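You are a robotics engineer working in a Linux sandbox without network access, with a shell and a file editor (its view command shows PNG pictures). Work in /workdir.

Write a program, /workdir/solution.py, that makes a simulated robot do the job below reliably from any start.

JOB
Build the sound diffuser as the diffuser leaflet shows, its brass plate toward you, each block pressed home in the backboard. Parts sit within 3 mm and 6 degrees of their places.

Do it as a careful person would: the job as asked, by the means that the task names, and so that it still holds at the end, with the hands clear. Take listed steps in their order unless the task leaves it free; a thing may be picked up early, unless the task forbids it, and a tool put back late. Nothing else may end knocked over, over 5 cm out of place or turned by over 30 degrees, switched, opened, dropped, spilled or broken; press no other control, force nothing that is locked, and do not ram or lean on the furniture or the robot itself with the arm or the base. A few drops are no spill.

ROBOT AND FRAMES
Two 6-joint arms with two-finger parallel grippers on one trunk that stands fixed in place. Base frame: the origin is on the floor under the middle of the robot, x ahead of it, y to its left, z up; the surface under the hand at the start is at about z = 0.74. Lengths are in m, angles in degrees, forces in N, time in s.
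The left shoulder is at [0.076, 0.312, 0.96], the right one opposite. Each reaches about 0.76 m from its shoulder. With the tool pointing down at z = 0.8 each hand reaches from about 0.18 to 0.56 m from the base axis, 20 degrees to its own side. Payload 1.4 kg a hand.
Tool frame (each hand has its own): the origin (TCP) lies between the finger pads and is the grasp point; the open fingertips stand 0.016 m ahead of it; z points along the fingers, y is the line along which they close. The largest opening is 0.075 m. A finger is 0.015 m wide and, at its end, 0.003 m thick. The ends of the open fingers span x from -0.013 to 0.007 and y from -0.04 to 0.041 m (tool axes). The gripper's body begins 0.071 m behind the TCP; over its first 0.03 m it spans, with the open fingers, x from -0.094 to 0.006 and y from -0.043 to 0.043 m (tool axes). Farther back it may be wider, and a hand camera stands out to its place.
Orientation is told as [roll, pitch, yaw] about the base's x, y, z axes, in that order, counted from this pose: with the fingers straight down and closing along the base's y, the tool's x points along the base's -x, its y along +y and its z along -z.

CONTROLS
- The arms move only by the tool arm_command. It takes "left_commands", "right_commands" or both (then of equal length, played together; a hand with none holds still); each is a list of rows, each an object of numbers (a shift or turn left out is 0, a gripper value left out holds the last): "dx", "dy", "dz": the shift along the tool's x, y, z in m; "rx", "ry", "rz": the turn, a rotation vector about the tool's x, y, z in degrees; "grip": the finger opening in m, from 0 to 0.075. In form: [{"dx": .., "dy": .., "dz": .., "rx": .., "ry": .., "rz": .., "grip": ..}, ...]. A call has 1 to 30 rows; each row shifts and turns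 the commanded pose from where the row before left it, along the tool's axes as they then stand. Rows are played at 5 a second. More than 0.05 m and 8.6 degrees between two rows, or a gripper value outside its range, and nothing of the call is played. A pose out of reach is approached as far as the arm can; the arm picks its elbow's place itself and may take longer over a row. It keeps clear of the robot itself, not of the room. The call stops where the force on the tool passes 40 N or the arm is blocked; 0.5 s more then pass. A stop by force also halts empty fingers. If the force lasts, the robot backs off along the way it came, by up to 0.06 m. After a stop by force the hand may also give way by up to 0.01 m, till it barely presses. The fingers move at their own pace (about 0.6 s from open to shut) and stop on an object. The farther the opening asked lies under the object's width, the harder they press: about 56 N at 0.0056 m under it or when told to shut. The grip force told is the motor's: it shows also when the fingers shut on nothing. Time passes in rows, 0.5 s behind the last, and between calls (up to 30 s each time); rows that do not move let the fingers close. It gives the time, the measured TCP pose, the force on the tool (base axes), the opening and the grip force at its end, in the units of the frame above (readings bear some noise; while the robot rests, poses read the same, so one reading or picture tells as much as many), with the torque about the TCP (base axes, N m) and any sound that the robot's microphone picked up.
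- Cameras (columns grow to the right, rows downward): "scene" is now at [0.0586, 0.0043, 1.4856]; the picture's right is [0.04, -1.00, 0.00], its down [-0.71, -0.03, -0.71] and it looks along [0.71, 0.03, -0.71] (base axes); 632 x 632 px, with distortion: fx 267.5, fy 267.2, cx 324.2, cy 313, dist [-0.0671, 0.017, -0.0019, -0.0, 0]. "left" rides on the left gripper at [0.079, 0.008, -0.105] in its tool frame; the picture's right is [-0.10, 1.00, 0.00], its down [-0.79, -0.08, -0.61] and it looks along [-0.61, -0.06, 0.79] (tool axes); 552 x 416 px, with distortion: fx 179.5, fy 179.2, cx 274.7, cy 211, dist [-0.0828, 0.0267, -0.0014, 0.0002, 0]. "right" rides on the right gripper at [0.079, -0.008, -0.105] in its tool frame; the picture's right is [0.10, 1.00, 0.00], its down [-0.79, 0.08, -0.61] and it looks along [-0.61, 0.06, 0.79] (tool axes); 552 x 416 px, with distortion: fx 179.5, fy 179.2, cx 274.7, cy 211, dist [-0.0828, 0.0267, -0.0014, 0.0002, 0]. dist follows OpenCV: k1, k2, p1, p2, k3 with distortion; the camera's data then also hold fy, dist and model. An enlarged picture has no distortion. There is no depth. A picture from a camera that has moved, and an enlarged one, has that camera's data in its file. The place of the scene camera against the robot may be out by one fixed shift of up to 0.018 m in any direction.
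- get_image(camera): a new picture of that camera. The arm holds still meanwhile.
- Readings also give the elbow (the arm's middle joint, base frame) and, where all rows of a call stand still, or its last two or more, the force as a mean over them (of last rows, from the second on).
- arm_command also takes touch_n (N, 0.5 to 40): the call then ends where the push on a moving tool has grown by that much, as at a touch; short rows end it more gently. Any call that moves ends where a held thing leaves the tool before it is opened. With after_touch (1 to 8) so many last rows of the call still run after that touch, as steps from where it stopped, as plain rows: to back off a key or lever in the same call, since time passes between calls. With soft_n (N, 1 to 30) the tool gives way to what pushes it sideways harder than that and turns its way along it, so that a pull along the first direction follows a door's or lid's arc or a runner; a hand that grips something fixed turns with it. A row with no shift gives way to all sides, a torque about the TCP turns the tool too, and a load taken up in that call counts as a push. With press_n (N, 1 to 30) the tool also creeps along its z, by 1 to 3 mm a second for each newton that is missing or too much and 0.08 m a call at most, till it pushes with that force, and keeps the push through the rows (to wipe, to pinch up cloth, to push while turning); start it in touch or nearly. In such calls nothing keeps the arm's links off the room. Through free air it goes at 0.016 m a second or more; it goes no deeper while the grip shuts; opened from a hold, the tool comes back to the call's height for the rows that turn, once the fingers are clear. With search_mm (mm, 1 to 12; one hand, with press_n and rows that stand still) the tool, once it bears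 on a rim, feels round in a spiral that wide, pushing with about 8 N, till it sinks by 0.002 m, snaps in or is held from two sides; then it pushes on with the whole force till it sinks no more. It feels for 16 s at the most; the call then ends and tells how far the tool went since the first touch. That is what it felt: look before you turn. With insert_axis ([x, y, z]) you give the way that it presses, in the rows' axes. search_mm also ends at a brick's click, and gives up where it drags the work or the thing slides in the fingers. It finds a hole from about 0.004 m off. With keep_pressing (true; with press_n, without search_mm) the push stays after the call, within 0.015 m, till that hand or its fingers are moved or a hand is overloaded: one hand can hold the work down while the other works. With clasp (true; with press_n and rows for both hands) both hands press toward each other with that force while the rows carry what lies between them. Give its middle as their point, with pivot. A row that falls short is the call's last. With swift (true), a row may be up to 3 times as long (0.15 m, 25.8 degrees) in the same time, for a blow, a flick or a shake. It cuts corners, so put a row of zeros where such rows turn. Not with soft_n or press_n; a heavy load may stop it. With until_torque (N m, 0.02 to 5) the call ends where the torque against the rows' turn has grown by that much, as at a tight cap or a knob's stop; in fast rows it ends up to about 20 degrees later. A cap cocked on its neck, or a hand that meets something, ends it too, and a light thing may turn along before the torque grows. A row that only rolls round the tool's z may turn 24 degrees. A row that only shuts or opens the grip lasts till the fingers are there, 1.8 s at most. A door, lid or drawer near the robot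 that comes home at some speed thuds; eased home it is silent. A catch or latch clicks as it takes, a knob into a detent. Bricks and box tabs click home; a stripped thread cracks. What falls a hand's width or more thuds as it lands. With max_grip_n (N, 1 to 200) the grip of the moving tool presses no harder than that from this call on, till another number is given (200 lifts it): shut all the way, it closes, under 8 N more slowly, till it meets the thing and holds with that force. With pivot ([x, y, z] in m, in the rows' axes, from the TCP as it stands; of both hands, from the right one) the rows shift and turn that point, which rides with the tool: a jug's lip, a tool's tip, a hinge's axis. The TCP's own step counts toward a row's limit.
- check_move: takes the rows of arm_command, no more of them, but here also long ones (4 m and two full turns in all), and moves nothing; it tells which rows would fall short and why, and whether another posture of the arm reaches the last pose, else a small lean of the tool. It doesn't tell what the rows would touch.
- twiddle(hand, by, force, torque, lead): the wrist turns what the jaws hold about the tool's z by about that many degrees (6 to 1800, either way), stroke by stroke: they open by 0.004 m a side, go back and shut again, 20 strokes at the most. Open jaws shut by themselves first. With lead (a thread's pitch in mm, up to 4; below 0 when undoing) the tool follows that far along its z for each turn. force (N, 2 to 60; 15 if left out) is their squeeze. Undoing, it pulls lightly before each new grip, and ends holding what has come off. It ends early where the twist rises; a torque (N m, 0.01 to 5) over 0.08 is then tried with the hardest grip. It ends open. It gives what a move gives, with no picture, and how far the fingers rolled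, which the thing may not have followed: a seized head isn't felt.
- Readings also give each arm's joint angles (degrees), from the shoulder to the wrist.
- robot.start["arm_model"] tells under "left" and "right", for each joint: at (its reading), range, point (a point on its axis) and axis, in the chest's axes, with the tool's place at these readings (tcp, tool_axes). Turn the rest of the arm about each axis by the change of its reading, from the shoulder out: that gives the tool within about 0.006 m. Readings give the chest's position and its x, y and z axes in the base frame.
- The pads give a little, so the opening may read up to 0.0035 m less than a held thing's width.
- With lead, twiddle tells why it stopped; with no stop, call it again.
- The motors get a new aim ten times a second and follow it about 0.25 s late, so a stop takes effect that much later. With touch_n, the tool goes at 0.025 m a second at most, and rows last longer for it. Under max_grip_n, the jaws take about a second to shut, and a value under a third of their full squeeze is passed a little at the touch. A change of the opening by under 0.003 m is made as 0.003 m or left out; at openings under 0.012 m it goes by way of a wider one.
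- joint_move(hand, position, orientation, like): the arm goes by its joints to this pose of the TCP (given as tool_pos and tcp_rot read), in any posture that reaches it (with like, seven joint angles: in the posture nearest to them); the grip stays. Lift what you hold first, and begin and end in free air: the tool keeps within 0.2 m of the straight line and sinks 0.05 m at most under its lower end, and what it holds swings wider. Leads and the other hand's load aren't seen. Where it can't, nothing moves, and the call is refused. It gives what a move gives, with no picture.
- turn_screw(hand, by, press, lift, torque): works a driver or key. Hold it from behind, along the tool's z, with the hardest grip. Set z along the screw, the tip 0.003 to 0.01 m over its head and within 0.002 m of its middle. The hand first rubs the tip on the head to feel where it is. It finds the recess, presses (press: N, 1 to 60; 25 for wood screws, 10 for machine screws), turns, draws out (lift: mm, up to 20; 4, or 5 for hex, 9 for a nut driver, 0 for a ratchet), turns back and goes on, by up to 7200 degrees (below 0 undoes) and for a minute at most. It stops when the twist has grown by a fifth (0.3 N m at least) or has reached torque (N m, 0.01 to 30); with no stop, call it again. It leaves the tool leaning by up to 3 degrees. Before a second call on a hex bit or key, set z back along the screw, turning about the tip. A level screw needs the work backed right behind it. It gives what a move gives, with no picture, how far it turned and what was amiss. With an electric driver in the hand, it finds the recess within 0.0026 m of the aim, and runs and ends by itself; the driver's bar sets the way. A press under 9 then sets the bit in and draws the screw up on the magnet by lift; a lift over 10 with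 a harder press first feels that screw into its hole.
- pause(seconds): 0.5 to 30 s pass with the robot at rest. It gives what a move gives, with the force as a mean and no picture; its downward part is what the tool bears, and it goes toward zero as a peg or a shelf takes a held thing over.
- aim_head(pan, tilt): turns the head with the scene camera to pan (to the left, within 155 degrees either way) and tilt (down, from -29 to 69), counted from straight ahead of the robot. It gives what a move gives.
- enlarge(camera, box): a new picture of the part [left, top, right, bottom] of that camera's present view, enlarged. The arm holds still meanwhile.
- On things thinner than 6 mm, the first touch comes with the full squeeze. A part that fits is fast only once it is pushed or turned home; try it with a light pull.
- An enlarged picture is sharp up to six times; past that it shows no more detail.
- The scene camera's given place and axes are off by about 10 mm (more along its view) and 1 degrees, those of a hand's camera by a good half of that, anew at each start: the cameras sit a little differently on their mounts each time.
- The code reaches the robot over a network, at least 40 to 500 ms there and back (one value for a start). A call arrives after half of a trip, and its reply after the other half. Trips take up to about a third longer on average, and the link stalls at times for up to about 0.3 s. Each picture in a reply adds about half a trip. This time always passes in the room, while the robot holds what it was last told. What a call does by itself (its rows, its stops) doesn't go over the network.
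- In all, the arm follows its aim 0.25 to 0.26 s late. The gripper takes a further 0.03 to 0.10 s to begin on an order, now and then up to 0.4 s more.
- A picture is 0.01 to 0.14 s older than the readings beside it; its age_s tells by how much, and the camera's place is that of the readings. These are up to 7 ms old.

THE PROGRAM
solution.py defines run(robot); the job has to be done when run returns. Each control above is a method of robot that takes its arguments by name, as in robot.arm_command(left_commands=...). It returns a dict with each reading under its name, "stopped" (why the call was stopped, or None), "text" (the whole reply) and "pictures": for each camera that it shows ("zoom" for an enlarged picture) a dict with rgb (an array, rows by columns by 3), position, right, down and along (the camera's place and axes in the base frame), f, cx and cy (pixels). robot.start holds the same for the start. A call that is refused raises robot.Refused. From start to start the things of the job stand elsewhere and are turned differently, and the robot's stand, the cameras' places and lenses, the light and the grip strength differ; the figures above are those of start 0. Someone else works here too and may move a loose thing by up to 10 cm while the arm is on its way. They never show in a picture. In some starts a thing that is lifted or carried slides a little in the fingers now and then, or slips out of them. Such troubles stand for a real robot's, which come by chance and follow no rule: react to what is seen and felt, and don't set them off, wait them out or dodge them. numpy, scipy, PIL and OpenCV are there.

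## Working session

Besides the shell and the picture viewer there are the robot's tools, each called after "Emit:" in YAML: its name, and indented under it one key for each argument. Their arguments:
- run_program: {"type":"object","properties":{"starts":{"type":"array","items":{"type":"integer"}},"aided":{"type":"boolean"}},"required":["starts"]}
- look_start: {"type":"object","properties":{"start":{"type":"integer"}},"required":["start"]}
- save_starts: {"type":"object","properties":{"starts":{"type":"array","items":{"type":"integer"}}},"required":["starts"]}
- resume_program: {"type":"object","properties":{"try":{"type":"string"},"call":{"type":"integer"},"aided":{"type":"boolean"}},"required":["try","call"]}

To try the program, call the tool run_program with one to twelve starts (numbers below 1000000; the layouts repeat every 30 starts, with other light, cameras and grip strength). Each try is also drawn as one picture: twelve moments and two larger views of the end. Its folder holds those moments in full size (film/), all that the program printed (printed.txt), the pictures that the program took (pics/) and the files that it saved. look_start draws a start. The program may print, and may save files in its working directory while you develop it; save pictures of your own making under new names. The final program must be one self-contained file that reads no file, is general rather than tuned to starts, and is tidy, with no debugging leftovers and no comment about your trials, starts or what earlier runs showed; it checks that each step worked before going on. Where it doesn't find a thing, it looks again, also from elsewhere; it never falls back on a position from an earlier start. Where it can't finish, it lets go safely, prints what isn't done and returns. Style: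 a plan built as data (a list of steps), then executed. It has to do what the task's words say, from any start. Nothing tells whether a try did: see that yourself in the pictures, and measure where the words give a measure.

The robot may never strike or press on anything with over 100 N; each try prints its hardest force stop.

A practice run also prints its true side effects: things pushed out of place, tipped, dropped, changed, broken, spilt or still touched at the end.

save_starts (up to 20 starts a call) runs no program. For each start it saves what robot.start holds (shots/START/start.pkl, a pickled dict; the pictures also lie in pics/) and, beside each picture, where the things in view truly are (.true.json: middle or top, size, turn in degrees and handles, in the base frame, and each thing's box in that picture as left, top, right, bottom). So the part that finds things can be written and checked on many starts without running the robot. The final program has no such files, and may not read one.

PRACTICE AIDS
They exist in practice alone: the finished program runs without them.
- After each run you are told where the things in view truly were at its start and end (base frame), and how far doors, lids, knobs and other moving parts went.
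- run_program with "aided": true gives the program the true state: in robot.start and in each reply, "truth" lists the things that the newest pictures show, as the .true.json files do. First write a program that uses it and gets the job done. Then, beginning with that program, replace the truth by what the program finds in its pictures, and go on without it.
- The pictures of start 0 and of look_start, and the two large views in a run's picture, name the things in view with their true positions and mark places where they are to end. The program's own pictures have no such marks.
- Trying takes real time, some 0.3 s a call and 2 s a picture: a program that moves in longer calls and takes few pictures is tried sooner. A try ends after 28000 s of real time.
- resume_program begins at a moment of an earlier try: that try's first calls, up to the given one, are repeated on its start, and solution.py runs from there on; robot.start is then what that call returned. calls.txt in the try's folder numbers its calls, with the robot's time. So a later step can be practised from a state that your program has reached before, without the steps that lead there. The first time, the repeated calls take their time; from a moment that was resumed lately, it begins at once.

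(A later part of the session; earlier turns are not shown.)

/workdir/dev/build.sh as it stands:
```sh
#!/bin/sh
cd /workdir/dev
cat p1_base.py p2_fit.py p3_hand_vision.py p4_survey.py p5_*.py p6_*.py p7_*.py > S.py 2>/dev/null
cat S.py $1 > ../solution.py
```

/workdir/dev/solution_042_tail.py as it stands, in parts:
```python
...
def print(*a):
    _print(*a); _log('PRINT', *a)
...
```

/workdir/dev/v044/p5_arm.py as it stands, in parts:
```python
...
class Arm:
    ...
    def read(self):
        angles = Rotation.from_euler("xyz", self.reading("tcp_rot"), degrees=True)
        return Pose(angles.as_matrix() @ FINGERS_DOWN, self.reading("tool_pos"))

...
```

Emit:
run_program:
  starts: [141,142,143,144,145,146,147,148,149,150,151,152]

```text
start 141: the program ran to its end; ended at 528 s after 360 calls; force stops 0; side effects: none; picture: runs/046_start141/film.png
truly, at the start (base frame, m): short block middle [0.45, 0.22, 0.768], turned -93.0 degrees; tall block middle [0.61, -0.29, 0.793], turned -93.0 degrees; medium block middle [0.53, -0.215, 0.781], turned -91.0 degrees; tall block middle [0.51, 0.295, 0.793], turned -90.0 degrees; short block middle [0.45, -0.215, 0.768], turned -89.0 degrees; medium block middle [0.45, 0.145, 0.781], turned -83.0 degrees; extra tall block middle [0.53, 0.22, 0.806], turned -86.0 degrees; short block middle [0.53, 0.145, 0.768], turned -88.0 degrees; extra tall block middle [0.51, -0.365, 0.806], turned -83.0 degrees; tall block middle [0.45, -0.29, 0.793], turned -94.0 degrees; short block middle [0.61, 0.145, 0.768], turned -95.0 degrees; extra tall block middle [0.61, 0.22, 0.806], turned -88.0 degrees; medium block middle [0.61, -0.215, 0.781], turned -96.0 degrees; tall block middle [0.53, -0.29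, 0.793], turned -97.0 degrees; reel deck zero button middle [0.258, 0.625, 0.894], slid to -0.0 (shut 0.0, open 0.002); reel deck stop button middle [0.216, 0.625, 0.894], slid to -0.0 (shut 0.0, open 0.002)
truly, at the end (base frame, m): short block middle [0.478, 0.049, 0.779], turned -90.0 degrees; tall block middle [0.478, 0.007, 0.804], turned -90.0 degrees; medium block middle [0.478, -0.035, 0.791], turned -90.0 degrees; tall block middle [0.562, 0.049, 0.804], turned -90.0 degrees; short block middle [0.478, -0.119, 0.779], turned -90.0 degrees; medium block middle [0.52, 0.049, 0.791], turned -90.0 degrees; extra tall block middle [0.52, 0.007, 0.816], turned -89.0 degrees; short block middle [0.52, -0.077, 0.779], turned -89.0 degrees; extra tall block middle [0.52, -0.119, 0.816], turned -90.0 degrees; tall block middle [0.478, -0.077, 0.804], turned -90.0 degrees; extra tall block middle [0.562, -0.035, 0.816], turned -90.0 degrees; medium block middle [0.562, -0.077, 0.791], turned -90.0 degrees; tall block middle [0.562, -0.119, 0.804], turned -90.0 degrees; reel deck zero button middle [0.258, 0.625, 0.894], slid to -0.0 (shut 0.0, open 0.002); reel deck stop button middle [0.216, 0.625, 0.894], slid to -0.0 (shut 0.0, open 0.002); reel deck play button middle [0.174, 0.625, 0.894], slid to -0.0 (shut 0.0, open 0.002)
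truly, parts that move: reel deck zero button slides from 0 (shut) to 2 (open) mm: -0 at the start, -0 to -0 on the way, -0 at the end; reel deck stop button slides from 0 (shut) to 2 (open) mm: -0 at the start, -0 to -0 on the way, -0 at the end; reel deck play button slides from 0 (shut) to 2 (open) mm: -0 at the start, -0 to -0 on the way, -0 at the end
The diffuser is built.

start 142: the program ran to its end; ended at 522 s after 383 calls; force stops 0; side effects: none; picture: runs/046_start142/film.png
truly, at the start (base frame, m): short block middle [0.45, 0.22, 0.768], turned -93.0 degrees; tall block middle [0.61, -0.29, 0.793], turned -93.0 degrees; medium block middle [0.53, -0.215, 0.781], turned -91.0 degrees; tall block middle [0.51, 0.295, 0.793], turned -90.0 degrees; short block middle [0.45, -0.215, 0.768], turned -89.0 degrees; medium block middle [0.45, 0.145, 0.781], turned -83.0 degrees; extra tall block middle [0.53, 0.22, 0.806], turned -86.0 degrees; short block middle [0.53, 0.145, 0.768], turned -88.0 degrees; extra tall block middle [0.51, -0.365, 0.806], turned -83.0 degrees; tall block middle [0.45, -0.29, 0.793], turned -94.0 degrees; short block middle [0.61, 0.145, 0.768], turned -95.0 degrees; extra tall block middle [0.61, 0.22, 0.806], turned -88.0 degrees; medium block middle [0.61, -0.215, 0.781], turned -96.0 degrees; tall block middle [0.53, -0.29, 0.793], turned -97.0 degrees; reel deck zero button middle [0.258, 0.625, 0.894], slid to -0.0 (shut 0.0, open 0.002); reel deck stop button middle [0.216, 0.625, 0.894], slid to -0.0 (shut 0.0, open 0.002)
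truly, at the end (base frame, m): short block middle [0.519, -0.077, 0.779], turned -89.0 degrees; tall block middle [0.477, 0.007, 0.804], turned -91.0 degrees; medium block middle [0.477, -0.035, 0.791], turned -90.0 degrees; tall block middle [0.561, 0.049, 0.804], turned -90.0 degrees; short block middle [0.477, -0.119, 0.779], turned -90.0 degrees; medium block middle [0.519, 0.049, 0.791], turned -90.0 degrees; extra tall block middle [0.561, -0.035, 0.816], turned -89.0 degrees; short block middle [0.477, 0.049, 0.779], turned -90.0 degrees; extra tall block middle [0.519, -0.119, 0.816], turned -90.0 degrees; tall block middle [0.561, -0.119, 0.804], turned -90.0 degrees; extra tall block middle [0.519, 0.007, 0.816], turned -89.0 degrees; medium block middle [0.561, -0.077, 0.791], turned -90.0 degrees; tall block middle [0.477, -0.077, 0.804], turned -91.0 degrees; reel deck zero button middle [0.258, 0.625, 0.894], slid to -0.0 (shut 0.0, open 0.002); reel deck stop button middle [0.216, 0.625, 0.894], slid to -0.0 (shut 0.0, open 0.002); reel deck play button middle [0.174, 0.625, 0.894], slid to -0.0 (shut 0.0, open 0.002)
truly, parts that move: reel deck zero button slides from 0 (shut) to 2 (open) mm: -0 at the start, -0 to -0 on the way, -0 at the end; reel deck stop button slides from 0 (shut) to 2 (open) mm: -0 at the start, -0 to -0 on the way, -0 at the end; reel deck play button slides from 0 (shut) to 2 (open) mm: -0 at the start, -0 to -0 on the way, -0 at the end
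Seat the medium block of row 1, column 4: the medium block has slipped out of the right hand
Seat the medium block of row 1, column 4: the medium block has slipped out of the right hand
The diffuser is built.

start 143: the program ran to its end; ended at 680 s after 411 calls; force stops 0; side effects: none; picture: runs/046_start143/film.png
truly, at the start (base frame, m): short block middle [0.45, 0.22, 0.768], turned -93.0 degrees; tall block middle [0.61, -0.29, 0.793], turned -93.0 degrees; medium block middle [0.53, -0.215, 0.781], turned -91.0 degrees; tall block middle [0.51, 0.295, 0.793], turned -90.0 degrees; short block middle [0.45, -0.215, 0.768], turned -89.0 degrees; medium block middle [0.45, 0.145, 0.781], turned -83.0 degrees; extra tall block middle [0.53, 0.22, 0.806], turned -86.0 degrees; short block middle [0.53, 0.145, 0.768], turned -88.0 degrees; extra tall block middle [0.51, -0.365, 0.806], turned -83.0 degrees; tall block middle [0.45, -0.29, 0.793], turned -94.0 degrees; short block middle [0.61, 0.145, 0.768], turned -95.0 degrees; extra tall block middle [0.61, 0.22, 0.806], turned -88.0 degrees; medium block middle [0.61, -0.215, 0.781], turned -96.0 degrees; tall block middle [0.53, -0.29, 0.793], turned -97.0 degrees; diffuser backboard middle [0.52, -0.035, 0.761], turned -90.0 degrees; diffuser tray middle [0.56, -0.035, 0.751], turned -90.0 degrees
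truly, at the end (base frame, m): short block middle [0.519, -0.077, 0.779], turned -90.0 degrees; tall block middle [0.477, 0.007, 0.804], turned -90.0 degrees; medium block middle [0.477, -0.035, 0.791], turned -90.0 degrees; tall block middle [0.562, 0.049, 0.804], turned -90.0 degrees; short block middle [0.477, -0.119, 0.779], turned -90.0 degrees; medium block middle [0.52, 0.049, 0.791], turned -90.0 degrees; extra tall block middle [0.519, 0.007, 0.816], turned -89.0 degrees; short block middle [0.478, 0.049, 0.779], turned -90.0 degrees; extra tall block middle [0.519, -0.119, 0.816], turned -90.0 degrees; tall block middle [0.561, -0.119, 0.804], turned -90.0 degrees; short block middle [0.561, 0.007, 0.779], turned -89.0 degrees; extra tall block middle [0.561, -0.035, 0.816], turned -90.0 degrees; medium block middle [0.561, -0.077, 0.791], turned -90.0 degrees; tall block middle [0.477, -0.077, 0.804], turned -90.0 degrees; reel deck zero button middle [0.258, 0.625, 0.894], slid to -0.0 (shut 0.0, open 0.002); reel deck stop button middle [0.216, 0.625, 0.894], slid to -0.0 (shut 0.0, open 0.002)
truly, parts that move: reel deck zero button slides from 0 (shut) to 2 (open) mm: -0 at the start, -0 to -0 on the way, -0 at the end; reel deck stop button slides from 0 (shut) to 2 (open) mm: -0 at the start, -0 to -0 on the way, -0 at the end
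Seat the short block of row 2, column 4: the fingers did not get hold of the short block
Seat the medium block of row 3, column 3: the medium block has slipped out of the right hand
Seat the tall block of row 3, column 2: the tall block has slipped out of the right hand
The diffuser is built.

start 144: the program ran to its end; ended at 723 s after 376 calls; force stops 0; side effects: none; picture: runs/046_start144/film.png
truly, at the start (base frame, m): short block middle [0.45, 0.22, 0.768], turned -93.0 degrees; tall block middle [0.61, -0.29, 0.793], turned -93.0 degrees; medium block middle [0.53, -0.215, 0.781], turned -91.0 degrees; tall block middle [0.51, 0.295, 0.793], turned -90.0 degrees; short block middle [0.45, -0.215, 0.768], turned -89.0 degrees; medium block middle [0.45, 0.145, 0.781], turned -83.0 degrees; extra tall block middle [0.53, 0.22, 0.806], turned -86.0 degrees; short block middle [0.53, 0.145, 0.768], turned -88.0 degrees; extra tall block middle [0.51, -0.365, 0.806], turned -83.0 degrees; tall block middle [0.45, -0.29, 0.793], turned -94.0 degrees; short block middle [0.61, 0.145, 0.768], turned -95.0 degrees; extra tall block middle [0.61, 0.22, 0.806], turned -88.0 degrees; medium block middle [0.61, -0.215, 0.781], turned -96.0 degrees; tall block middle [0.53, -0.29, 0.793], turned -97.0 degrees; reel deck zero button middle [0.258, 0.625, 0.894], slid to -0.0 (shut 0.0, open 0.002); reel deck stop button middle [0.216, 0.625, 0.894], slid to -0.0 (shut 0.0, open 0.002)
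truly, at the end (base frame, m): short block middle [0.476, 0.049, 0.779], turned -90.0 degrees; tall block middle [0.56, -0.12, 0.804], turned -90.0 degrees; medium block middle [0.476, -0.035, 0.791], turned -90.0 degrees; tall block middle [0.56, 0.048, 0.804], turned -90.0 degrees; short block middle [0.476, -0.119, 0.779], turned -90.0 degrees; medium block middle [0.518, 0.048, 0.791], turned -90.0 degrees; extra tall block middle [0.518, 0.006, 0.816], turned -89.0 degrees; short block middle [0.518, -0.078, 0.779], turned -89.0 degrees; extra tall block middle [0.518, -0.12, 0.816], turned -90.0 degrees; tall block middle [0.476, -0.077, 0.804], turned -90.0 degrees; extra tall block middle [0.56, -0.036, 0.816], turned -89.0 degrees; medium block middle [0.56, -0.078, 0.791], turned -90.0 degrees; tall block middle [0.476, 0.007, 0.804], turned -91.0 degrees; reel deck zero button middle [0.258, 0.625, 0.894], slid to -0.0 (shut 0.0, open 0.002); reel deck stop button middle [0.216, 0.625, 0.894], slid to -0.0 (shut 0.0, open 0.002); reel deck play button middle [0.174, 0.625, 0.894], slid to -0.0 (shut 0.0, open 0.002)
truly, parts that move: reel deck zero button slides from 0 (shut) to 2 (open) mm: -0 at the start, -0 to -0 on the way, -0 at the end; reel deck stop button slides from 0 (shut) to 2 (open) mm: -0 at the start, -0 to -0 on the way, -0 at the end; reel deck play button slides from 0 (shut) to 2 (open) mm: -0 at the start, -0 to -0 on the way, -0 at the end
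The diffuser is built.

start 145: the program ran to its end; ended at 557 s after 382 calls; force stops 0; side effects: none; picture: runs/046_start145/film.png
truly, at the start (base frame, m): short block middle [0.45, 0.22, 0.768], turned -93.0 degrees; tall block middle [0.61, -0.29, 0.793], turned -93.0 degrees; medium block middle [0.53, -0.215, 0.781], turned -91.0 degrees; tall block middle [0.51, 0.295, 0.793], turned -90.0 degrees; short block middle [0.45, -0.215, 0.768], turned -89.0 degrees; medium block middle [0.45, 0.145, 0.781], turned -83.0 degrees; extra tall block middle [0.53, 0.22, 0.806], turned -86.0 degrees; short block middle [0.53, 0.145, 0.768], turned -88.0 degrees; extra tall block middle [0.51, -0.365, 0.806], turned -83.0 degrees; tall block middle [0.45, -0.29, 0.793], turned -94.0 degrees; short block middle [0.61, 0.145, 0.768], turned -95.0 degrees; extra tall block middle [0.61, 0.22, 0.806], turned -88.0 degrees; medium block middle [0.61, -0.215, 0.781], turned -96.0 degrees; tall block middle [0.53, -0.29, 0.793], turned -97.0 degrees; diffuser backboard middle [0.52, -0.035, 0.761], turned -90.0 degrees; diffuser tray middle [0.56, -0.035, 0.751], turned -90.0 degrees
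truly, at the end (base frame, m): short block middle [0.475, 0.049, 0.779], turned -90.0 degrees; tall block middle [0.474, -0.077, 0.804], turned -91.0 degrees; medium block middle [0.475, -0.035, 0.791], turned -91.0 degrees; tall block middle [0.559, 0.049, 0.804], turned -90.0 degrees; short block middle [0.474, -0.119, 0.779], turned -91.0 degrees; medium block middle [0.517, 0.049, 0.791], turned -90.0 degrees; extra tall block middle [0.559, -0.035, 0.816], turned -90.0 degrees; short block middle [0.516, -0.077, 0.779], turned -89.0 degrees; extra tall block middle [0.516, -0.119, 0.816], turned -90.0 degrees; tall block middle [0.475, 0.007, 0.804], turned -91.0 degrees; short block middle [0.559, 0.007, 0.779], turned -90.0 degrees; extra tall block middle [0.517, 0.007, 0.816], turned -89.0 degrees; medium block middle [0.558, -0.077, 0.791], turned -91.0 degrees; tall block middle [0.558, -0.119, 0.804], turned -91.0 degrees
The diffuser is built.

start 146: the program ran to its end; ended at 640 s after 421 calls; force stops 0; side effects: none; picture: runs/046_start146/film.png
truly, at the start (base frame, m): short block middle [0.45, 0.22, 0.768], turned -93.0 degrees; tall block middle [0.61, -0.29, 0.793], turned -93.0 degrees; medium block middle [0.53, -0.215, 0.781], turned -91.0 degrees; tall block middle [0.51, 0.295, 0.793], turned -90.0 degrees; short block middle [0.45, -0.215, 0.768], turned -89.0 degrees; medium block middle [0.45, 0.145, 0.781], turned -83.0 degrees; extra tall block middle [0.53, 0.22, 0.806], turned -86.0 degrees; short block middle [0.53, 0.145, 0.768], turned -88.0 degrees; extra tall block middle [0.51, -0.365, 0.806], turned -83.0 degrees; tall block middle [0.45, -0.29, 0.793], turned -94.0 degrees; short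 block middle [0.61, 0.145, 0.768], turned -95.0 degrees; extra tall block middle [0.61, 0.22, 0.806], turned -88.0 degrees; medium block middle [0.61, -0.215, 0.781], turned -96.0 degrees; tall block middle [0.53, -0.29, 0.793], turned -97.0 degrees; diffuser backboard middle [0.52, -0.035, 0.761], turned -90.0 degrees; diffuser tray middle [0.56, -0.035, 0.751], turned -90.0 degrees
truly, at the end (base frame, m): short block middle [0.557, 0.009, 0.779], turned -89.0 degrees; tall block middle [0.474, -0.076, 0.804], turned -89.0 degrees; medium block middle [0.474, -0.034, 0.791], turned -90.0 degrees; tall block middle [0.557, 0.051, 0.804], turned -89.0 degrees; short block middle [0.516, -0.076, 0.779], turned -89.0 degrees; medium block middle [0.515, 0.05, 0.791], turned -90.0 degrees; extra tall block middle [0.558, -0.033, 0.816], turned -89.0 degrees; short block middle [0.475, -0.118, 0.779], turned -89.0 degrees; extra tall block middle [0.517, -0.118, 0.816], turned -89.0 degrees; tall block middle [0.559, -0.117, 0.804], turned -90.0 degrees; short block middle [0.473, 0.05, 0.779], turned -90.0 degrees; extra tall block middle [0.515, 0.008, 0.816], turned -89.0 degrees; medium block middle [0.558, -0.075, 0.791], turned -89.0 degrees; tall block middle [0.473, 0.008, 0.804], turned -90.0 degrees; reel deck zero button middle [0.258, 0.625, 0.894], slid to -0.0 (shut 0.0, open 0.002)
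truly, parts that move: reel deck zero button slides from 0 (shut) to 2 (open) mm: -0 at the start, -0 to -0 on the way, -0 at the end
Seat the short block of row 2, column 4: the short block is not where it was
The diffuser is built.

start 147: the program ran to its end; ended at 559 s after 377 calls; force stops 0; side effects: none; picture: runs/046_start147/film.png
truly, at the start (base frame, m): short block middle [0.45, 0.22, 0.768], turned -93.0 degrees; tall block middle [0.61, -0.29, 0.793], turned -93.0 degrees; medium block middle [0.53, -0.215, 0.781], turned -91.0 degrees; tall block middle [0.51, 0.295, 0.793], turned -90.0 degrees; short block middle [0.45, -0.215, 0.768], turned -89.0 degrees; medium block middle [0.45, 0.145, 0.781], turned -83.0 degrees; extra tall block middle [0.53, 0.22, 0.806], turned -86.0 degrees; short block middle [0.53, 0.145, 0.768], turned -88.0 degrees; extra tall block middle [0.51, -0.365, 0.806], turned -83.0 degrees; tall block middle [0.45, -0.29, 0.793], turned -94.0 degrees; short block middle [0.61, 0.145, 0.768], turned -95.0 degrees; extra tall block middle [0.61, 0.22, 0.806], turned -88.0 degrees; medium block middle [0.61, -0.215, 0.781], turned -96.0 degrees; tall block middle [0.53, -0.29, 0.793], turned -97.0 degrees; reel deck zero button middle [0.258, 0.625, 0.894], slid to -0.0 (shut 0.0, open 0.002); reel deck stop button middle [0.216, 0.625, 0.894], slid to -0.0 (shut 0.0, open 0.002)
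truly, at the end (base frame, m): short block middle [0.478, 0.049, 0.779], turned -90.0 degrees; tall block middle [0.478, -0.077, 0.804], turned -91.0 degrees; medium block middle [0.478, -0.035, 0.791], turned -90.0 degrees; tall block middle [0.562, 0.049, 0.804], turned -90.0 degrees; short block middle [0.478, -0.119, 0.779], turned -90.0 degrees; medium block middle [0.52, 0.049, 0.791], turned -90.0 degrees; extra tall block middle [0.52, 0.007, 0.816], turned -89.0 degrees; short block middle [0.52, -0.077, 0.779], turned -89.0 degrees; extra tall block middle [0.52, -0.119, 0.816], turned -90.0 degrees; tall block middle [0.562, -0.119, 0.804], turned -90.0 degrees; extra tall block middle [0.562, -0.035, 0.816], turned -90.0 degrees; medium block middle [0.562, -0.077, 0.791], turned -90.0 degrees; tall block middle [0.478, 0.007, 0.804], turned -91.0 degrees; reel deck zero button middle [0.258, 0.625, 0.894], slid to -0.0 (shut 0.0, open 0.002); reel deck stop button middle [0.216, 0.625, 0.894], slid to -0.0 (shut 0.0, open 0.002); reel deck play button middle [0.174, 0.625, 0.894], slid to -0.0 (shut 0.0, open 0.002)
truly, parts that move: reel deck zero button slides from 0 (shut) to 2 (open) mm: -0 at the start, -0 to -0 on the way, -0 at the end; reel deck stop button slides from 0 (shut) to 2 (open) mm: -0 at the start, -0 to -0 on the way, -0 at the end; reel deck play button slides from 0 (shut) to 2 (open) mm: -0 at the start, -0 to -0 on the way, -0 at the end
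Seat the extra tall block of row 1, column 3: the extra tall block has slipped out of the left hand
The diffuser is built.

start 148: the program ran to its end; ended at 637 s after 381 calls; force stops 0; side effects: none; picture: runs/046_start148/film.png
truly, at the start (base frame, m): short block middle [0.45, 0.22, 0.768], turned -93.0 degrees; tall block middle [0.61, -0.29, 0.793], turned -93.0 degrees; medium block middle [0.53, -0.215, 0.781], turned -91.0 degrees; tall block middle [0.51, 0.295, 0.793], turned -90.0 degrees; short block middle [0.45, -0.215, 0.768], turned -89.0 degrees; medium block middle [0.45, 0.145, 0.781], turned -83.0 degrees; extra tall block middle [0.53, 0.22, 0.806], turned -86.0 degrees; short block middle [0.53, 0.145, 0.768], turned -88.0 degrees; extra tall block middle [0.51, -0.365, 0.806], turned -83.0 degrees; tall block middle [0.45, -0.29, 0.793], turned -94.0 degrees; short block middle [0.61, 0.145, 0.768], turned -95.0 degrees; extra tall block middle [0.61, 0.22, 0.806], turned -88.0 degrees; medium block middle [0.61, -0.215, 0.781], turned -96.0 degrees; tall block middle [0.53, -0.29, 0.793], turned -97.0 degrees; diffuser backboard middle [0.52, -0.035, 0.761], turned -90.0 degrees; diffuser tray middle [0.56, -0.035, 0.751], turned -90.0 degrees
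truly, at the end (base frame, m): short block middle [0.476, 0.049, 0.779], turned -90.0 degrees; tall block middle [0.477, -0.077, 0.804], turned -90.0 degrees; medium block middle [0.477, -0.035, 0.791], turned -89.0 degrees; tall block middle [0.56, 0.05, 0.804], turned -90.0 degrees; short block middle [0.477, -0.119, 0.779], turned -89.0 degrees; medium block middle [0.518, 0.05, 0.791], turned -89.0 degrees; extra tall block middle [0.518, 0.008, 0.816], turned -89.0 degrees; short block middle [0.56, 0.008, 0.779], turned -90.0 degrees; extra tall block middle [0.519, -0.118, 0.816], turned -90.0 degrees; tall block middle [0.561, -0.118, 0.804], turned -90.0 degrees; short block middle [0.519, -0.076, 0.779], turned -90.0 degrees; extra tall block middle [0.561, -0.034, 0.816], turned -89.0 degrees; medium block middle [0.561, -0.076, 0.791], turned -90.0 degrees; tall block middle [0.476, 0.007, 0.804], turned -90.0 degrees; reel deck zero button middle [0.258, 0.625, 0.894], slid to -0.0 (shut 0.0, open 0.002); reel deck stop button middle [0.216, 0.625, 0.894], slid to -0.0 (shut 0.0, open 0.002)
truly, parts that move: reel deck zero button slides from 0 (shut) to 2 (open) mm: -0 at the start, -0 to -0 on the way, -0 at the end; reel deck stop button slides from 0 (shut) to 2 (open) mm: -0 at the start, -0 to -0 on the way, -0 at the end
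Seat the short block of row 3, column 1: the short block is not where it was
The diffuser is built.

start 149: the program ran to its end; ended at 516 s after 374 calls; force stops 0; side effects: none; picture: runs/046_start149/film.png
truly, at the start (base frame, m): short block middle [0.45, 0.22, 0.768], turned -93.0 degrees; tall block middle [0.61, -0.29, 0.793], turned -93.0 degrees; medium block middle [0.53, -0.215, 0.781], turned -91.0 degrees; tall block middle [0.51, 0.295, 0.793], turned -90.0 degrees; short block middle [0.45, -0.215, 0.768], turned -89.0 degrees; medium block middle [0.45, 0.145, 0.781], turned -83.0 degrees; extra tall block middle [0.53, 0.22, 0.806], turned -86.0 degrees; short block middle [0.53, 0.145, 0.768], turned -88.0 degrees; extra tall block middle [0.51, -0.365, 0.806], turned -83.0 degrees; tall block middle [0.45, -0.29, 0.793], turned -94.0 degrees; short block middle [0.61, 0.145, 0.768], turned -95.0 degrees; extra tall block middle [0.61, 0.22, 0.806], turned -88.0 degrees; medium block middle [0.61, -0.215, 0.781], turned -96.0 degrees; tall block middle [0.53, -0.29, 0.793], turned -97.0 degrees; diffuser backboard middle [0.52, -0.035, 0.761], turned -90.0 degrees; diffuser tray middle [0.56, -0.035, 0.751], turned -90.0 degrees
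truly, at the end (base frame, m): short block middle [0.518, -0.077, 0.779], turned -90.0 degrees; tall block middle [0.477, 0.007, 0.804], turned -91.0 degrees; medium block middle [0.476, -0.035, 0.791], turned -91.0 degrees; tall block middle [0.561, 0.048, 0.804], turned -91.0 degrees; short block middle [0.475, -0.119, 0.779], turned -91.0 degrees; medium block middle [0.519, 0.049, 0.791], turned -91.0 degrees; extra tall block middle [0.56, -0.036, 0.816], turned -90.0 degrees; short block middle [0.477, 0.049, 0.779], turned -90.0 degrees; extra tall block middle [0.517, -0.119, 0.816], turned -91.0 degrees; tall block middle [0.559, -0.12, 0.804], turned -91.0 degrees; short block middle [0.561, 0.006, 0.779], turned -90.0 degrees; extra tall block middle [0.519, 0.007, 0.816], turned -90.0 degrees; medium block middle [0.56, -0.078, 0.791], turned -91.0 degrees; tall block middle [0.476, -0.077, 0.804], turned -91.0 degrees
truly, parts that move: reel deck zero button slides from 0 (shut) to 2 (open) mm: -0 at the start, -0 to -0 on the way, -0 at the end
The diffuser is built.

start 150: the program ran to its end; ended at 610 s after 384 calls; force stops 0; side effects: none; picture: runs/046_start150/film.png
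truly, at the start (base frame, m): short block middle [0.45, 0.22, 0.768], turned -93.0 degrees; tall block middle [0.61, -0.29, 0.793], turned -93.0 degrees; medium block middle [0.53, -0.215, 0.781], turned -91.0 degrees; tall block middle [0.51, 0.295, 0.793], turned -90.0 degrees; short block middle [0.45, -0.215, 0.768], turned -89.0 degrees; medium block middle [0.45, 0.145, 0.781], turned -83.0 degrees; extra tall block middle [0.53, 0.22, 0.806], turned -86.0 degrees; short block middle [0.53, 0.145, 0.768], turned -88.0 degrees; extra tall block middle [0.51, -0.365, 0.806], turned -83.0 degrees; tall block middle [0.45, -0.29, 0.793], turned -94.0 degrees; short block middle [0.61, 0.145, 0.768], turned -95.0 degrees; extra tall block middle [0.61, 0.22, 0.806], turned -88.0 degrees; medium block middle [0.61, -0.215, 0.781], turned -96.0 degrees; tall block middle [0.53, -0.29, 0.793], turned -97.0 degrees; diffuser backboard middle [0.52, -0.035, 0.761], turned -90.0 degrees; diffuser tray middle [0.56, -0.035, 0.751], turned -90.0 degrees
truly, at the end (base frame, m): short block middle [0.518, -0.077, 0.779], turned -89.0 degrees; tall block middle [0.56, -0.119, 0.804], turned -90.0 degrees; medium block middle [0.476, -0.035, 0.791], turned -90.0 degrees; tall block middle [0.56, 0.049, 0.804], turned -90.0 degrees; short block middle [0.476, -0.119, 0.779], turned -90.0 degrees; medium block middle [0.518, 0.049, 0.791], turned -90.0 degrees; extra tall block middle [0.56, -0.035, 0.816], turned -89.0 degrees; short block middle [0.476, 0.049, 0.779], turned -89.0 degrees; extra tall block middle [0.518, -0.119, 0.816], turned -90.0 degrees; tall block middle [0.476, 0.007, 0.804], turned -90.0 degrees; short block middle [0.56, 0.007, 0.779], turned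 -89.0 degrees; extra tall block middle [0.518, 0.007, 0.816], turned -89.0 degrees; medium block middle [0.56, -0.077, 0.791], turned -90.0 degrees; tall block middle [0.476, -0.077, 0.804], turned -90.0 degrees
Seat the short block of row 3, column 1: the short block has slipped out of the left hand
The diffuser is built.

start 151: the program ran to its end; ended at 579 s after 406 calls; force stops 0; side effects: none; picture: runs/046_start151/film.png
truly, at the start (base frame, m): short block middle [0.45, 0.22, 0.768], turned -93.0 degrees; tall block middle [0.61, -0.29, 0.793], turned -93.0 degrees; medium block middle [0.53, -0.215, 0.781], turned -91.0 degrees; tall block middle [0.51, 0.295, 0.793], turned -90.0 degrees; short block middle [0.45, -0.215, 0.768], turned -89.0 degrees; medium block middle [0.45, 0.145, 0.781], turned -83.0 degrees; extra tall block middle [0.53, 0.22, 0.806], turned -86.0 degrees; short block middle [0.53, 0.145, 0.768], turned -88.0 degrees; extra tall block middle [0.51, -0.365, 0.806], turned -83.0 degrees; tall block middle [0.45, -0.29, 0.793], turned -94.0 degrees; short block middle [0.61, 0.145, 0.768], turned -95.0 degrees; extra tall block middle [0.61, 0.22, 0.806], turned -88.0 degrees; medium block middle [0.61, -0.215, 0.781], turned -96.0 degrees; tall block middle [0.53, -0.29, 0.793], turned -97.0 degrees; diffuser backboard middle [0.52, -0.035, 0.761], turned -90.0 degrees; diffuser tray middle [0.56, -0.035, 0.751], turned -90.0 degrees
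truly, at the end (base frame, m): short block middle [0.519, -0.077, 0.779], turned -89.0 degrees; tall block middle [0.561, -0.119, 0.804], turned -90.0 degrees; medium block middle [0.476, -0.035, 0.791], turned -90.0 degrees; tall block middle [0.56, 0.049, 0.804], turned -90.0 degrees; short block middle [0.477, -0.119, 0.779], turned -90.0 degrees; medium block middle [0.518, 0.049, 0.791], turned -89.0 degrees; extra tall block middle [0.518, 0.007, 0.816], turned -89.0 degrees; short block middle [0.476, 0.049, 0.779], turned -89.0 degrees; extra tall block middle [0.519, -0.119, 0.816], turned -90.0 degrees; tall block middle [0.477, -0.077, 0.804], turned -90.0 degrees; short block middle [0.56, 0.007, 0.779], turned -89.0 degrees; extra tall block middle [0.56, -0.035, 0.816], turned -89.0 degrees; medium block middle [0.561, -0.077, 0.791], turned -90.0 degrees; tall block middle [0.476, 0.007, 0.804], turned -90.0 degrees; reel deck zero button middle [0.258, 0.625, 0.894], slid to -0.0 (shut 0.0, open 0.002); reel deck stop button middle [0.216, 0.625, 0.894], slid to -0.0 (shut 0.0, open 0.002)
truly, parts that move: reel deck wind button slides from 0 (shut) to 2 (open) mm: -0 at the start, -0 to -0 on the way, -0 at the end; reel deck zero button slides from 0 (shut) to 2 (open) mm: -0 at the start, -0 to -0 on the way, -0 at the end; reel deck stop button slides from 0 (shut) to 2 (open) mm: -0 at the start, -0 to -0 on the way, -0 at the end
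Seat the medium block of row 2, column 1: the medium block has slipped out of the left hand
Seat the tall block of row 3, column 2: the tall block has slipped out of the right hand
The diffuser is built.

start 152: the program ran to its end; ended at 681 s after 390 calls; force stops 0; side effects: none; picture: runs/046_start152/film.png
truly, at the start (base frame, m): short block middle [0.45, 0.22, 0.768], turned -93.0 degrees; tall block middle [0.61, -0.29, 0.793], turned -93.0 degrees; medium block middle [0.53, -0.215, 0.781], turned -91.0 degrees; tall block middle [0.51, 0.295, 0.793], turned -90.0 degrees; short block middle [0.45, -0.215, 0.768], turned -89.0 degrees; medium block middle [0.45, 0.145, 0.781], turned -83.0 degrees; extra tall block middle [0.53, 0.22, 0.806], turned -86.0 degrees; short block middle [0.53, 0.145, 0.768], turned -88.0 degrees; extra tall block middle [0.51, -0.365, 0.806], turned -83.0 degrees; tall block middle [0.45, -0.29, 0.793], turned -94.0 degrees; short block middle [0.61, 0.145, 0.768], turned -95.0 degrees; extra tall block middle [0.61, 0.22, 0.806], turned -88.0 degrees; medium block middle [0.61, -0.215, 0.781], turned -96.0 degrees; tall block middle [0.53, -0.29, 0.793], turned -97.0 degrees; diffuser backboard middle [0.52, -0.035, 0.761], turned -90.0 degrees; diffuser tray middle [0.56, -0.035, 0.751], turned -90.0 degrees
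truly, at the end (base frame, m): short block middle [0.477, 0.049, 0.779], turned -90.0 degrees; tall block middle [0.477, 0.007, 0.804], turned -90.0 degrees; medium block middle [0.477, -0.035, 0.791], turned -90.0 degrees; tall block middle [0.561, 0.049, 0.804], turned -90.0 degrees; short block middle [0.477, -0.119, 0.779], turned -90.0 degrees; medium block middle [0.519, 0.049, 0.791], turned -90.0 degrees; extra tall block middle [0.561, -0.035, 0.816], turned -89.0 degrees; short block middle [0.519, -0.077, 0.779], turned -89.0 degrees; extra tall block middle [0.519, -0.119, 0.816], turned -90.0 degrees; tall block middle [0.561, -0.119, 0.804], turned -90.0 degrees; short block middle [0.561, 0.007, 0.779], turned -90.0 degrees; extra tall block middle [0.519, 0.007, 0.816], turned -89.0 degrees; medium block middle [0.561, -0.077, 0.791], turned -90.0 degrees; tall block middle [0.477, -0.077, 0.804], turned -90.0 degrees; reel deck zero button middle [0.258, 0.625, 0.894], slid to -0.0 (shut 0.0, open 0.002)
truly, parts that move: reel deck zero button slides from 0 (shut) to 2 (open) mm: -0 at the start, -0 to -0 on the way, -0 at the end
Seat the extra tall block of row 2, column 2: the extra tall block has slipped out of the left hand
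The diffuser is built.
```

```bash
cd /workdir; cat > dev/creep.py <<'E'
import glob,re,sys,numpy as np
np.set_printoptions(precision=2, suppress=True, linewidth=200)
rows=[]
for d in sorted(glob.glob(sys.argv[1])):
    try: L=open(d+'/log.txt').read().split('\n')
    except Exception: continue
    s=[l for l in L if '] survey' in l]
    c=[re.search(r"check \('\w', (-?\d+), (-?\d+)",l) for l in L if '  check' in l]
    if not s or len(c)!=14: continue
    b=np.array([float(x) for x in re.search(r'board \[([^\]]*)\]',s[0])[1].split()])[:2]
    e=np.mean([[int(m[1]),int(m[2])] for m in c],axis=0)
    rows.append((d.split('/')[-1],e-b,sum('push 7' in l for l in L),sum('push 4' in l for l in L)))
for r in rows[-36:]: print(*r, end=' | ')
A=np.array([[1,r[2],r[3]-14] for r in rows]); y=np.array([r[1][0] for r in rows])
k=np.abs(y)<8
print('\n',len(rows),np.linalg.lstsq(A[k],y[k],rcond=None)[0], 'mean',y[k].mean(), 'sd', y[k].std())
E
python3 dev/creep.py 'runs/04[0-6]_start*'; grep -n "PRINT" -B8 runs/046_start143/log.txt | sed -E 's/ +/ /g' | cut -c1-170 | head -10
```

```text
044_start108 [-2.1   0.86] 6 17 | 044_start118 [-2.4  0.1] 12 14 | 044_start119 [-1.  -0.7] 11 14 | 044_start120 [-0.8  0.3] 6 14 | 044_start121 [-2.01  1.36] 9 14 | 044_start122 [-1.73  0.1 ] 9 14 | 044_start123 [-3.37  0.  ] 9 14 | 044_start124 [ 0.23 -0.16] 5 15 | 044_start125 [-2.37  0.3 ] 11 14 | 044_start126 [-2.4  0.4] 6 14 | 044_start127 [ 1.09 -0.7 ] 4 14 | 044_start128 [-1.1  0.9] 7 14 | 045_start129 [-1.7  0.5] 9 14 | 045_start130 [-0.2  -0.36] 9 14 | 045_start131 [-1.7 -0.2] 8 14 | 045_start132 [-1.07 -0.36] 5 14 | 045_start133 [ 0.19 -0.3 ] 7 14 | 045_start134 [-0.49 -0.6 ] 6 15 | 045_start135 [-1.77 -0.86] 11 14 | 045_start136 [-1.07  0.06] 6 14 | 045_start137 [0.  0.1] 3 14 | 045_start138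 [-2.09  0.64] 6 16 | 045_start139 [ 0.5 -0.3] 8 14 | 045_start140 [-2.1   0.14] 9 14 | 046_start141 [ 0.43 -0.2 ] 6 14 | 046_start142 [-1.11  0.66] 7 14 | 046_start143 [-0.6  -0.04] 8 14 | 046_start144 [-1.79 -0.6 ] 10 14 | 046_start145 [-3.31  0.46] 8 14 | 046_start146 [-4.21  0.7 ] 11 14 | 046_start147 [-0.07 -0.46] 5 14 | 046_start148 [-0.83  0.6 ] 7 15 | 046_start149 [-1.09 -0.64] 5 14 | 046_start150 [-1.4  0. ] 11 15 | 046_start151 [-1.23  0.6 ] 11 14 | 046_start152 [-0.51 -0.5 ] 9 14 | 
 72 [ 0.92 -0.28 -0.48] mean -1.3375000000000041 sd 1.3843030727284908
38-[ 33 58.8] pick
39-[ 34 60.5] move left 1 to [552.2 -1.4 828.7] miss [ 2.2 -1.8 4.2] F [-0.1 0.2 -0.6] gap 0.0519 
40-[ 35 63.6] move left 4 to [518.3 136.8 897. ] miss [ 1.1 1.2 -1.8] F [ 1.7 -1.3 0.1] gap 0.0519 
41-[ 36 63.6] look left 0.2s sup 0.92 n 313 err [-18.6 -10.3 0.8] [ 0.1 0.2 -0.4] low [] 
42-[ 37 66.4] move left 1 to [518.1 136.3 812.7] miss [-1.7 0.6 -2.3] F [0. 0.5 0.4] gap 0.0519 
43-[ 38 66.4] look left 0.2s sup 0.90 n 321 err [-18.5 -10.2 2. ] [ 0. -0.1 -0.2] low [] 
44-[ 39 68.5] move left 1 to [518.1 136.3 786. ] miss [-2.2 -0.9 -1.2] F [ 0.1 -0.4 0.4] gap 0.0519 
45-[ 40 69.7] grip 0.0 0.0 42.3 F [-0.2 -0.2 1.1]
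46:[ 40 69.7] PRINT Seat the short block of row 2, column 4: the fingers did not get hold of the short block
--
```

```bash
cd /workdir/dev; ./build.sh; cd ..; wc -l solution.py; awk 'length>120' solution.py | wc -l; grep -n -i "pickle\|open(\|trial\|debug\|TODO\|earlier\|truth\|practice\|start [0-9]\|runs/\|sleep" solution.py; python3 - <<'E'
import ast,re,collections
src=open('/workdir/solution.py').read(); t=ast.parse(src)
names=collections.Counter(re.findall(r'[A-Za-z_][A-Za-z_0-9]*',src))
defs=[n.name for n in ast.walk(t) if isinstance(n,(ast.FunctionDef,ast.ClassDef))]
defs+=[x.id for n in t.body if isinstance(n,ast.Assign) for tg in n.targets for x in ast.walk(tg) if isinstance(x,ast.Name)]
defs+=[(a.asname or a.name) for n in t.body if isinstance(n,(ast.Import,ast.ImportFrom)) for a in n.names]
print('unused:',[d for d in defs if names[d]<2])
E
sed -n 1,75p solution.py; tail -15 solution.py; cp solution.py dev/final_044.py
```

```text
2079 solution.py
0
1559:    def way_is_open(self, arm, block, grip, start, goal):
1604:            if self.way_is_open(self.arms[a], blocks[k], grips[g], pose, board.seat(cell)):
1664:            if self.way_is_open(arm, block, held.inverse(), tool @ held, places[k].release):
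unused: ['run', '__matmul__']
"""Builds the sound diffuser that the leaflet shows.

The head camera reads the leaflet's plan view and finds the backboard and the blocks. From these a list of steps
is made and then worked through. Each hand is steered by its own camera: the edges of the known solids are fitted
to its pictures, which tells where the fingers and the held block truly are against the block or the socket.
"""
import contextlib
import copy
import functools
import itertools
from collections import Counter
from dataclasses import dataclass, replace

import cv2
import numpy as np
from scipy.optimize import linear_sum_assignment
from scipy.spatial import ConvexHull
from scipy.spatial.transform import Rotation

cv2.setNumThreads(1)

# The kit. Lengths in m. The kinds are listed in the order of the leaflet's steps.
HEIGHTS = {"short": 0.025, "medium": 0.050, "tall": 0.075, "extra tall": 0.100}
SIDE = 0.040
WEIGHT_PER_HEIGHT = 9.5
TENON, TENON_SIDE = 0.012, 0.028
SOCKET = 0.0290
BEVEL = 0.0003
PITCH = 0.042
ROWS, COLUMNS = 3, 5
BOARD = np.array([0.154, 0.238, 0.021])
PLATE = (-0.0762, -0.0668, 0.035)
TRAY = np.array([0.274, 0.762, 0.010])
RIM = 0.009
FLOOR_Z = 0.750
TABLE_Z = 0.740
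OVER_ALL = FLOOR_Z + TENON + max(HEIGHTS.values()) + 0.035

X, Y, Z = np.eye(3)
FINGERS_DOWN = np.diag([-1.0, 1.0, -1.0])


class Trouble(Exception):
    """A step did not work out; the message says how."""


# ---------------------------------------------------------------- geometry

def turn(vector):
    return Rotation.from_rotvec(vector).as_matrix()


def turn_vector(matrix):
    return Rotation.from_matrix(matrix).as_rotvec()


def unit(vector):
    return vector / np.linalg.norm(vector)


@dataclass
class Pose:
    R: np.ndarray
    p: np.ndarray

    def __matmul__(self, other):
        return Pose(self.R @ other.R, self.R @ other.p + self.p)

    def inverse(self):
        return Pose(self.R.T, -self.R.T @ self.p)

    def apply(self, points):
        return np.asarray(points) @ self.R.T + self.p

    def shifted(self, shift):
    return [*(Step(f"Seat the {kind} block of row {cell[0] + 1}, column {cell[1] + 1}", job.seat, (kind, cell))
              for kind in HEIGHTS for cell in sorted(design) if design[cell] == kind),
            Step("Move the hands clear", job.clear_view),
            Step("Check the diffuser", job.scene.check_diffuser)]


def run(robot):
    job = Job(robot)
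    undone = job.work_through(preparation(job))
    undone = undone + assembly(job) if undone else job.work_through(assembly(job))
    if undone:
        job.give_up()
        print("Not done:", "; ".join(step.name for step in undone))
    else:
        print("The diffuser is built.")
```

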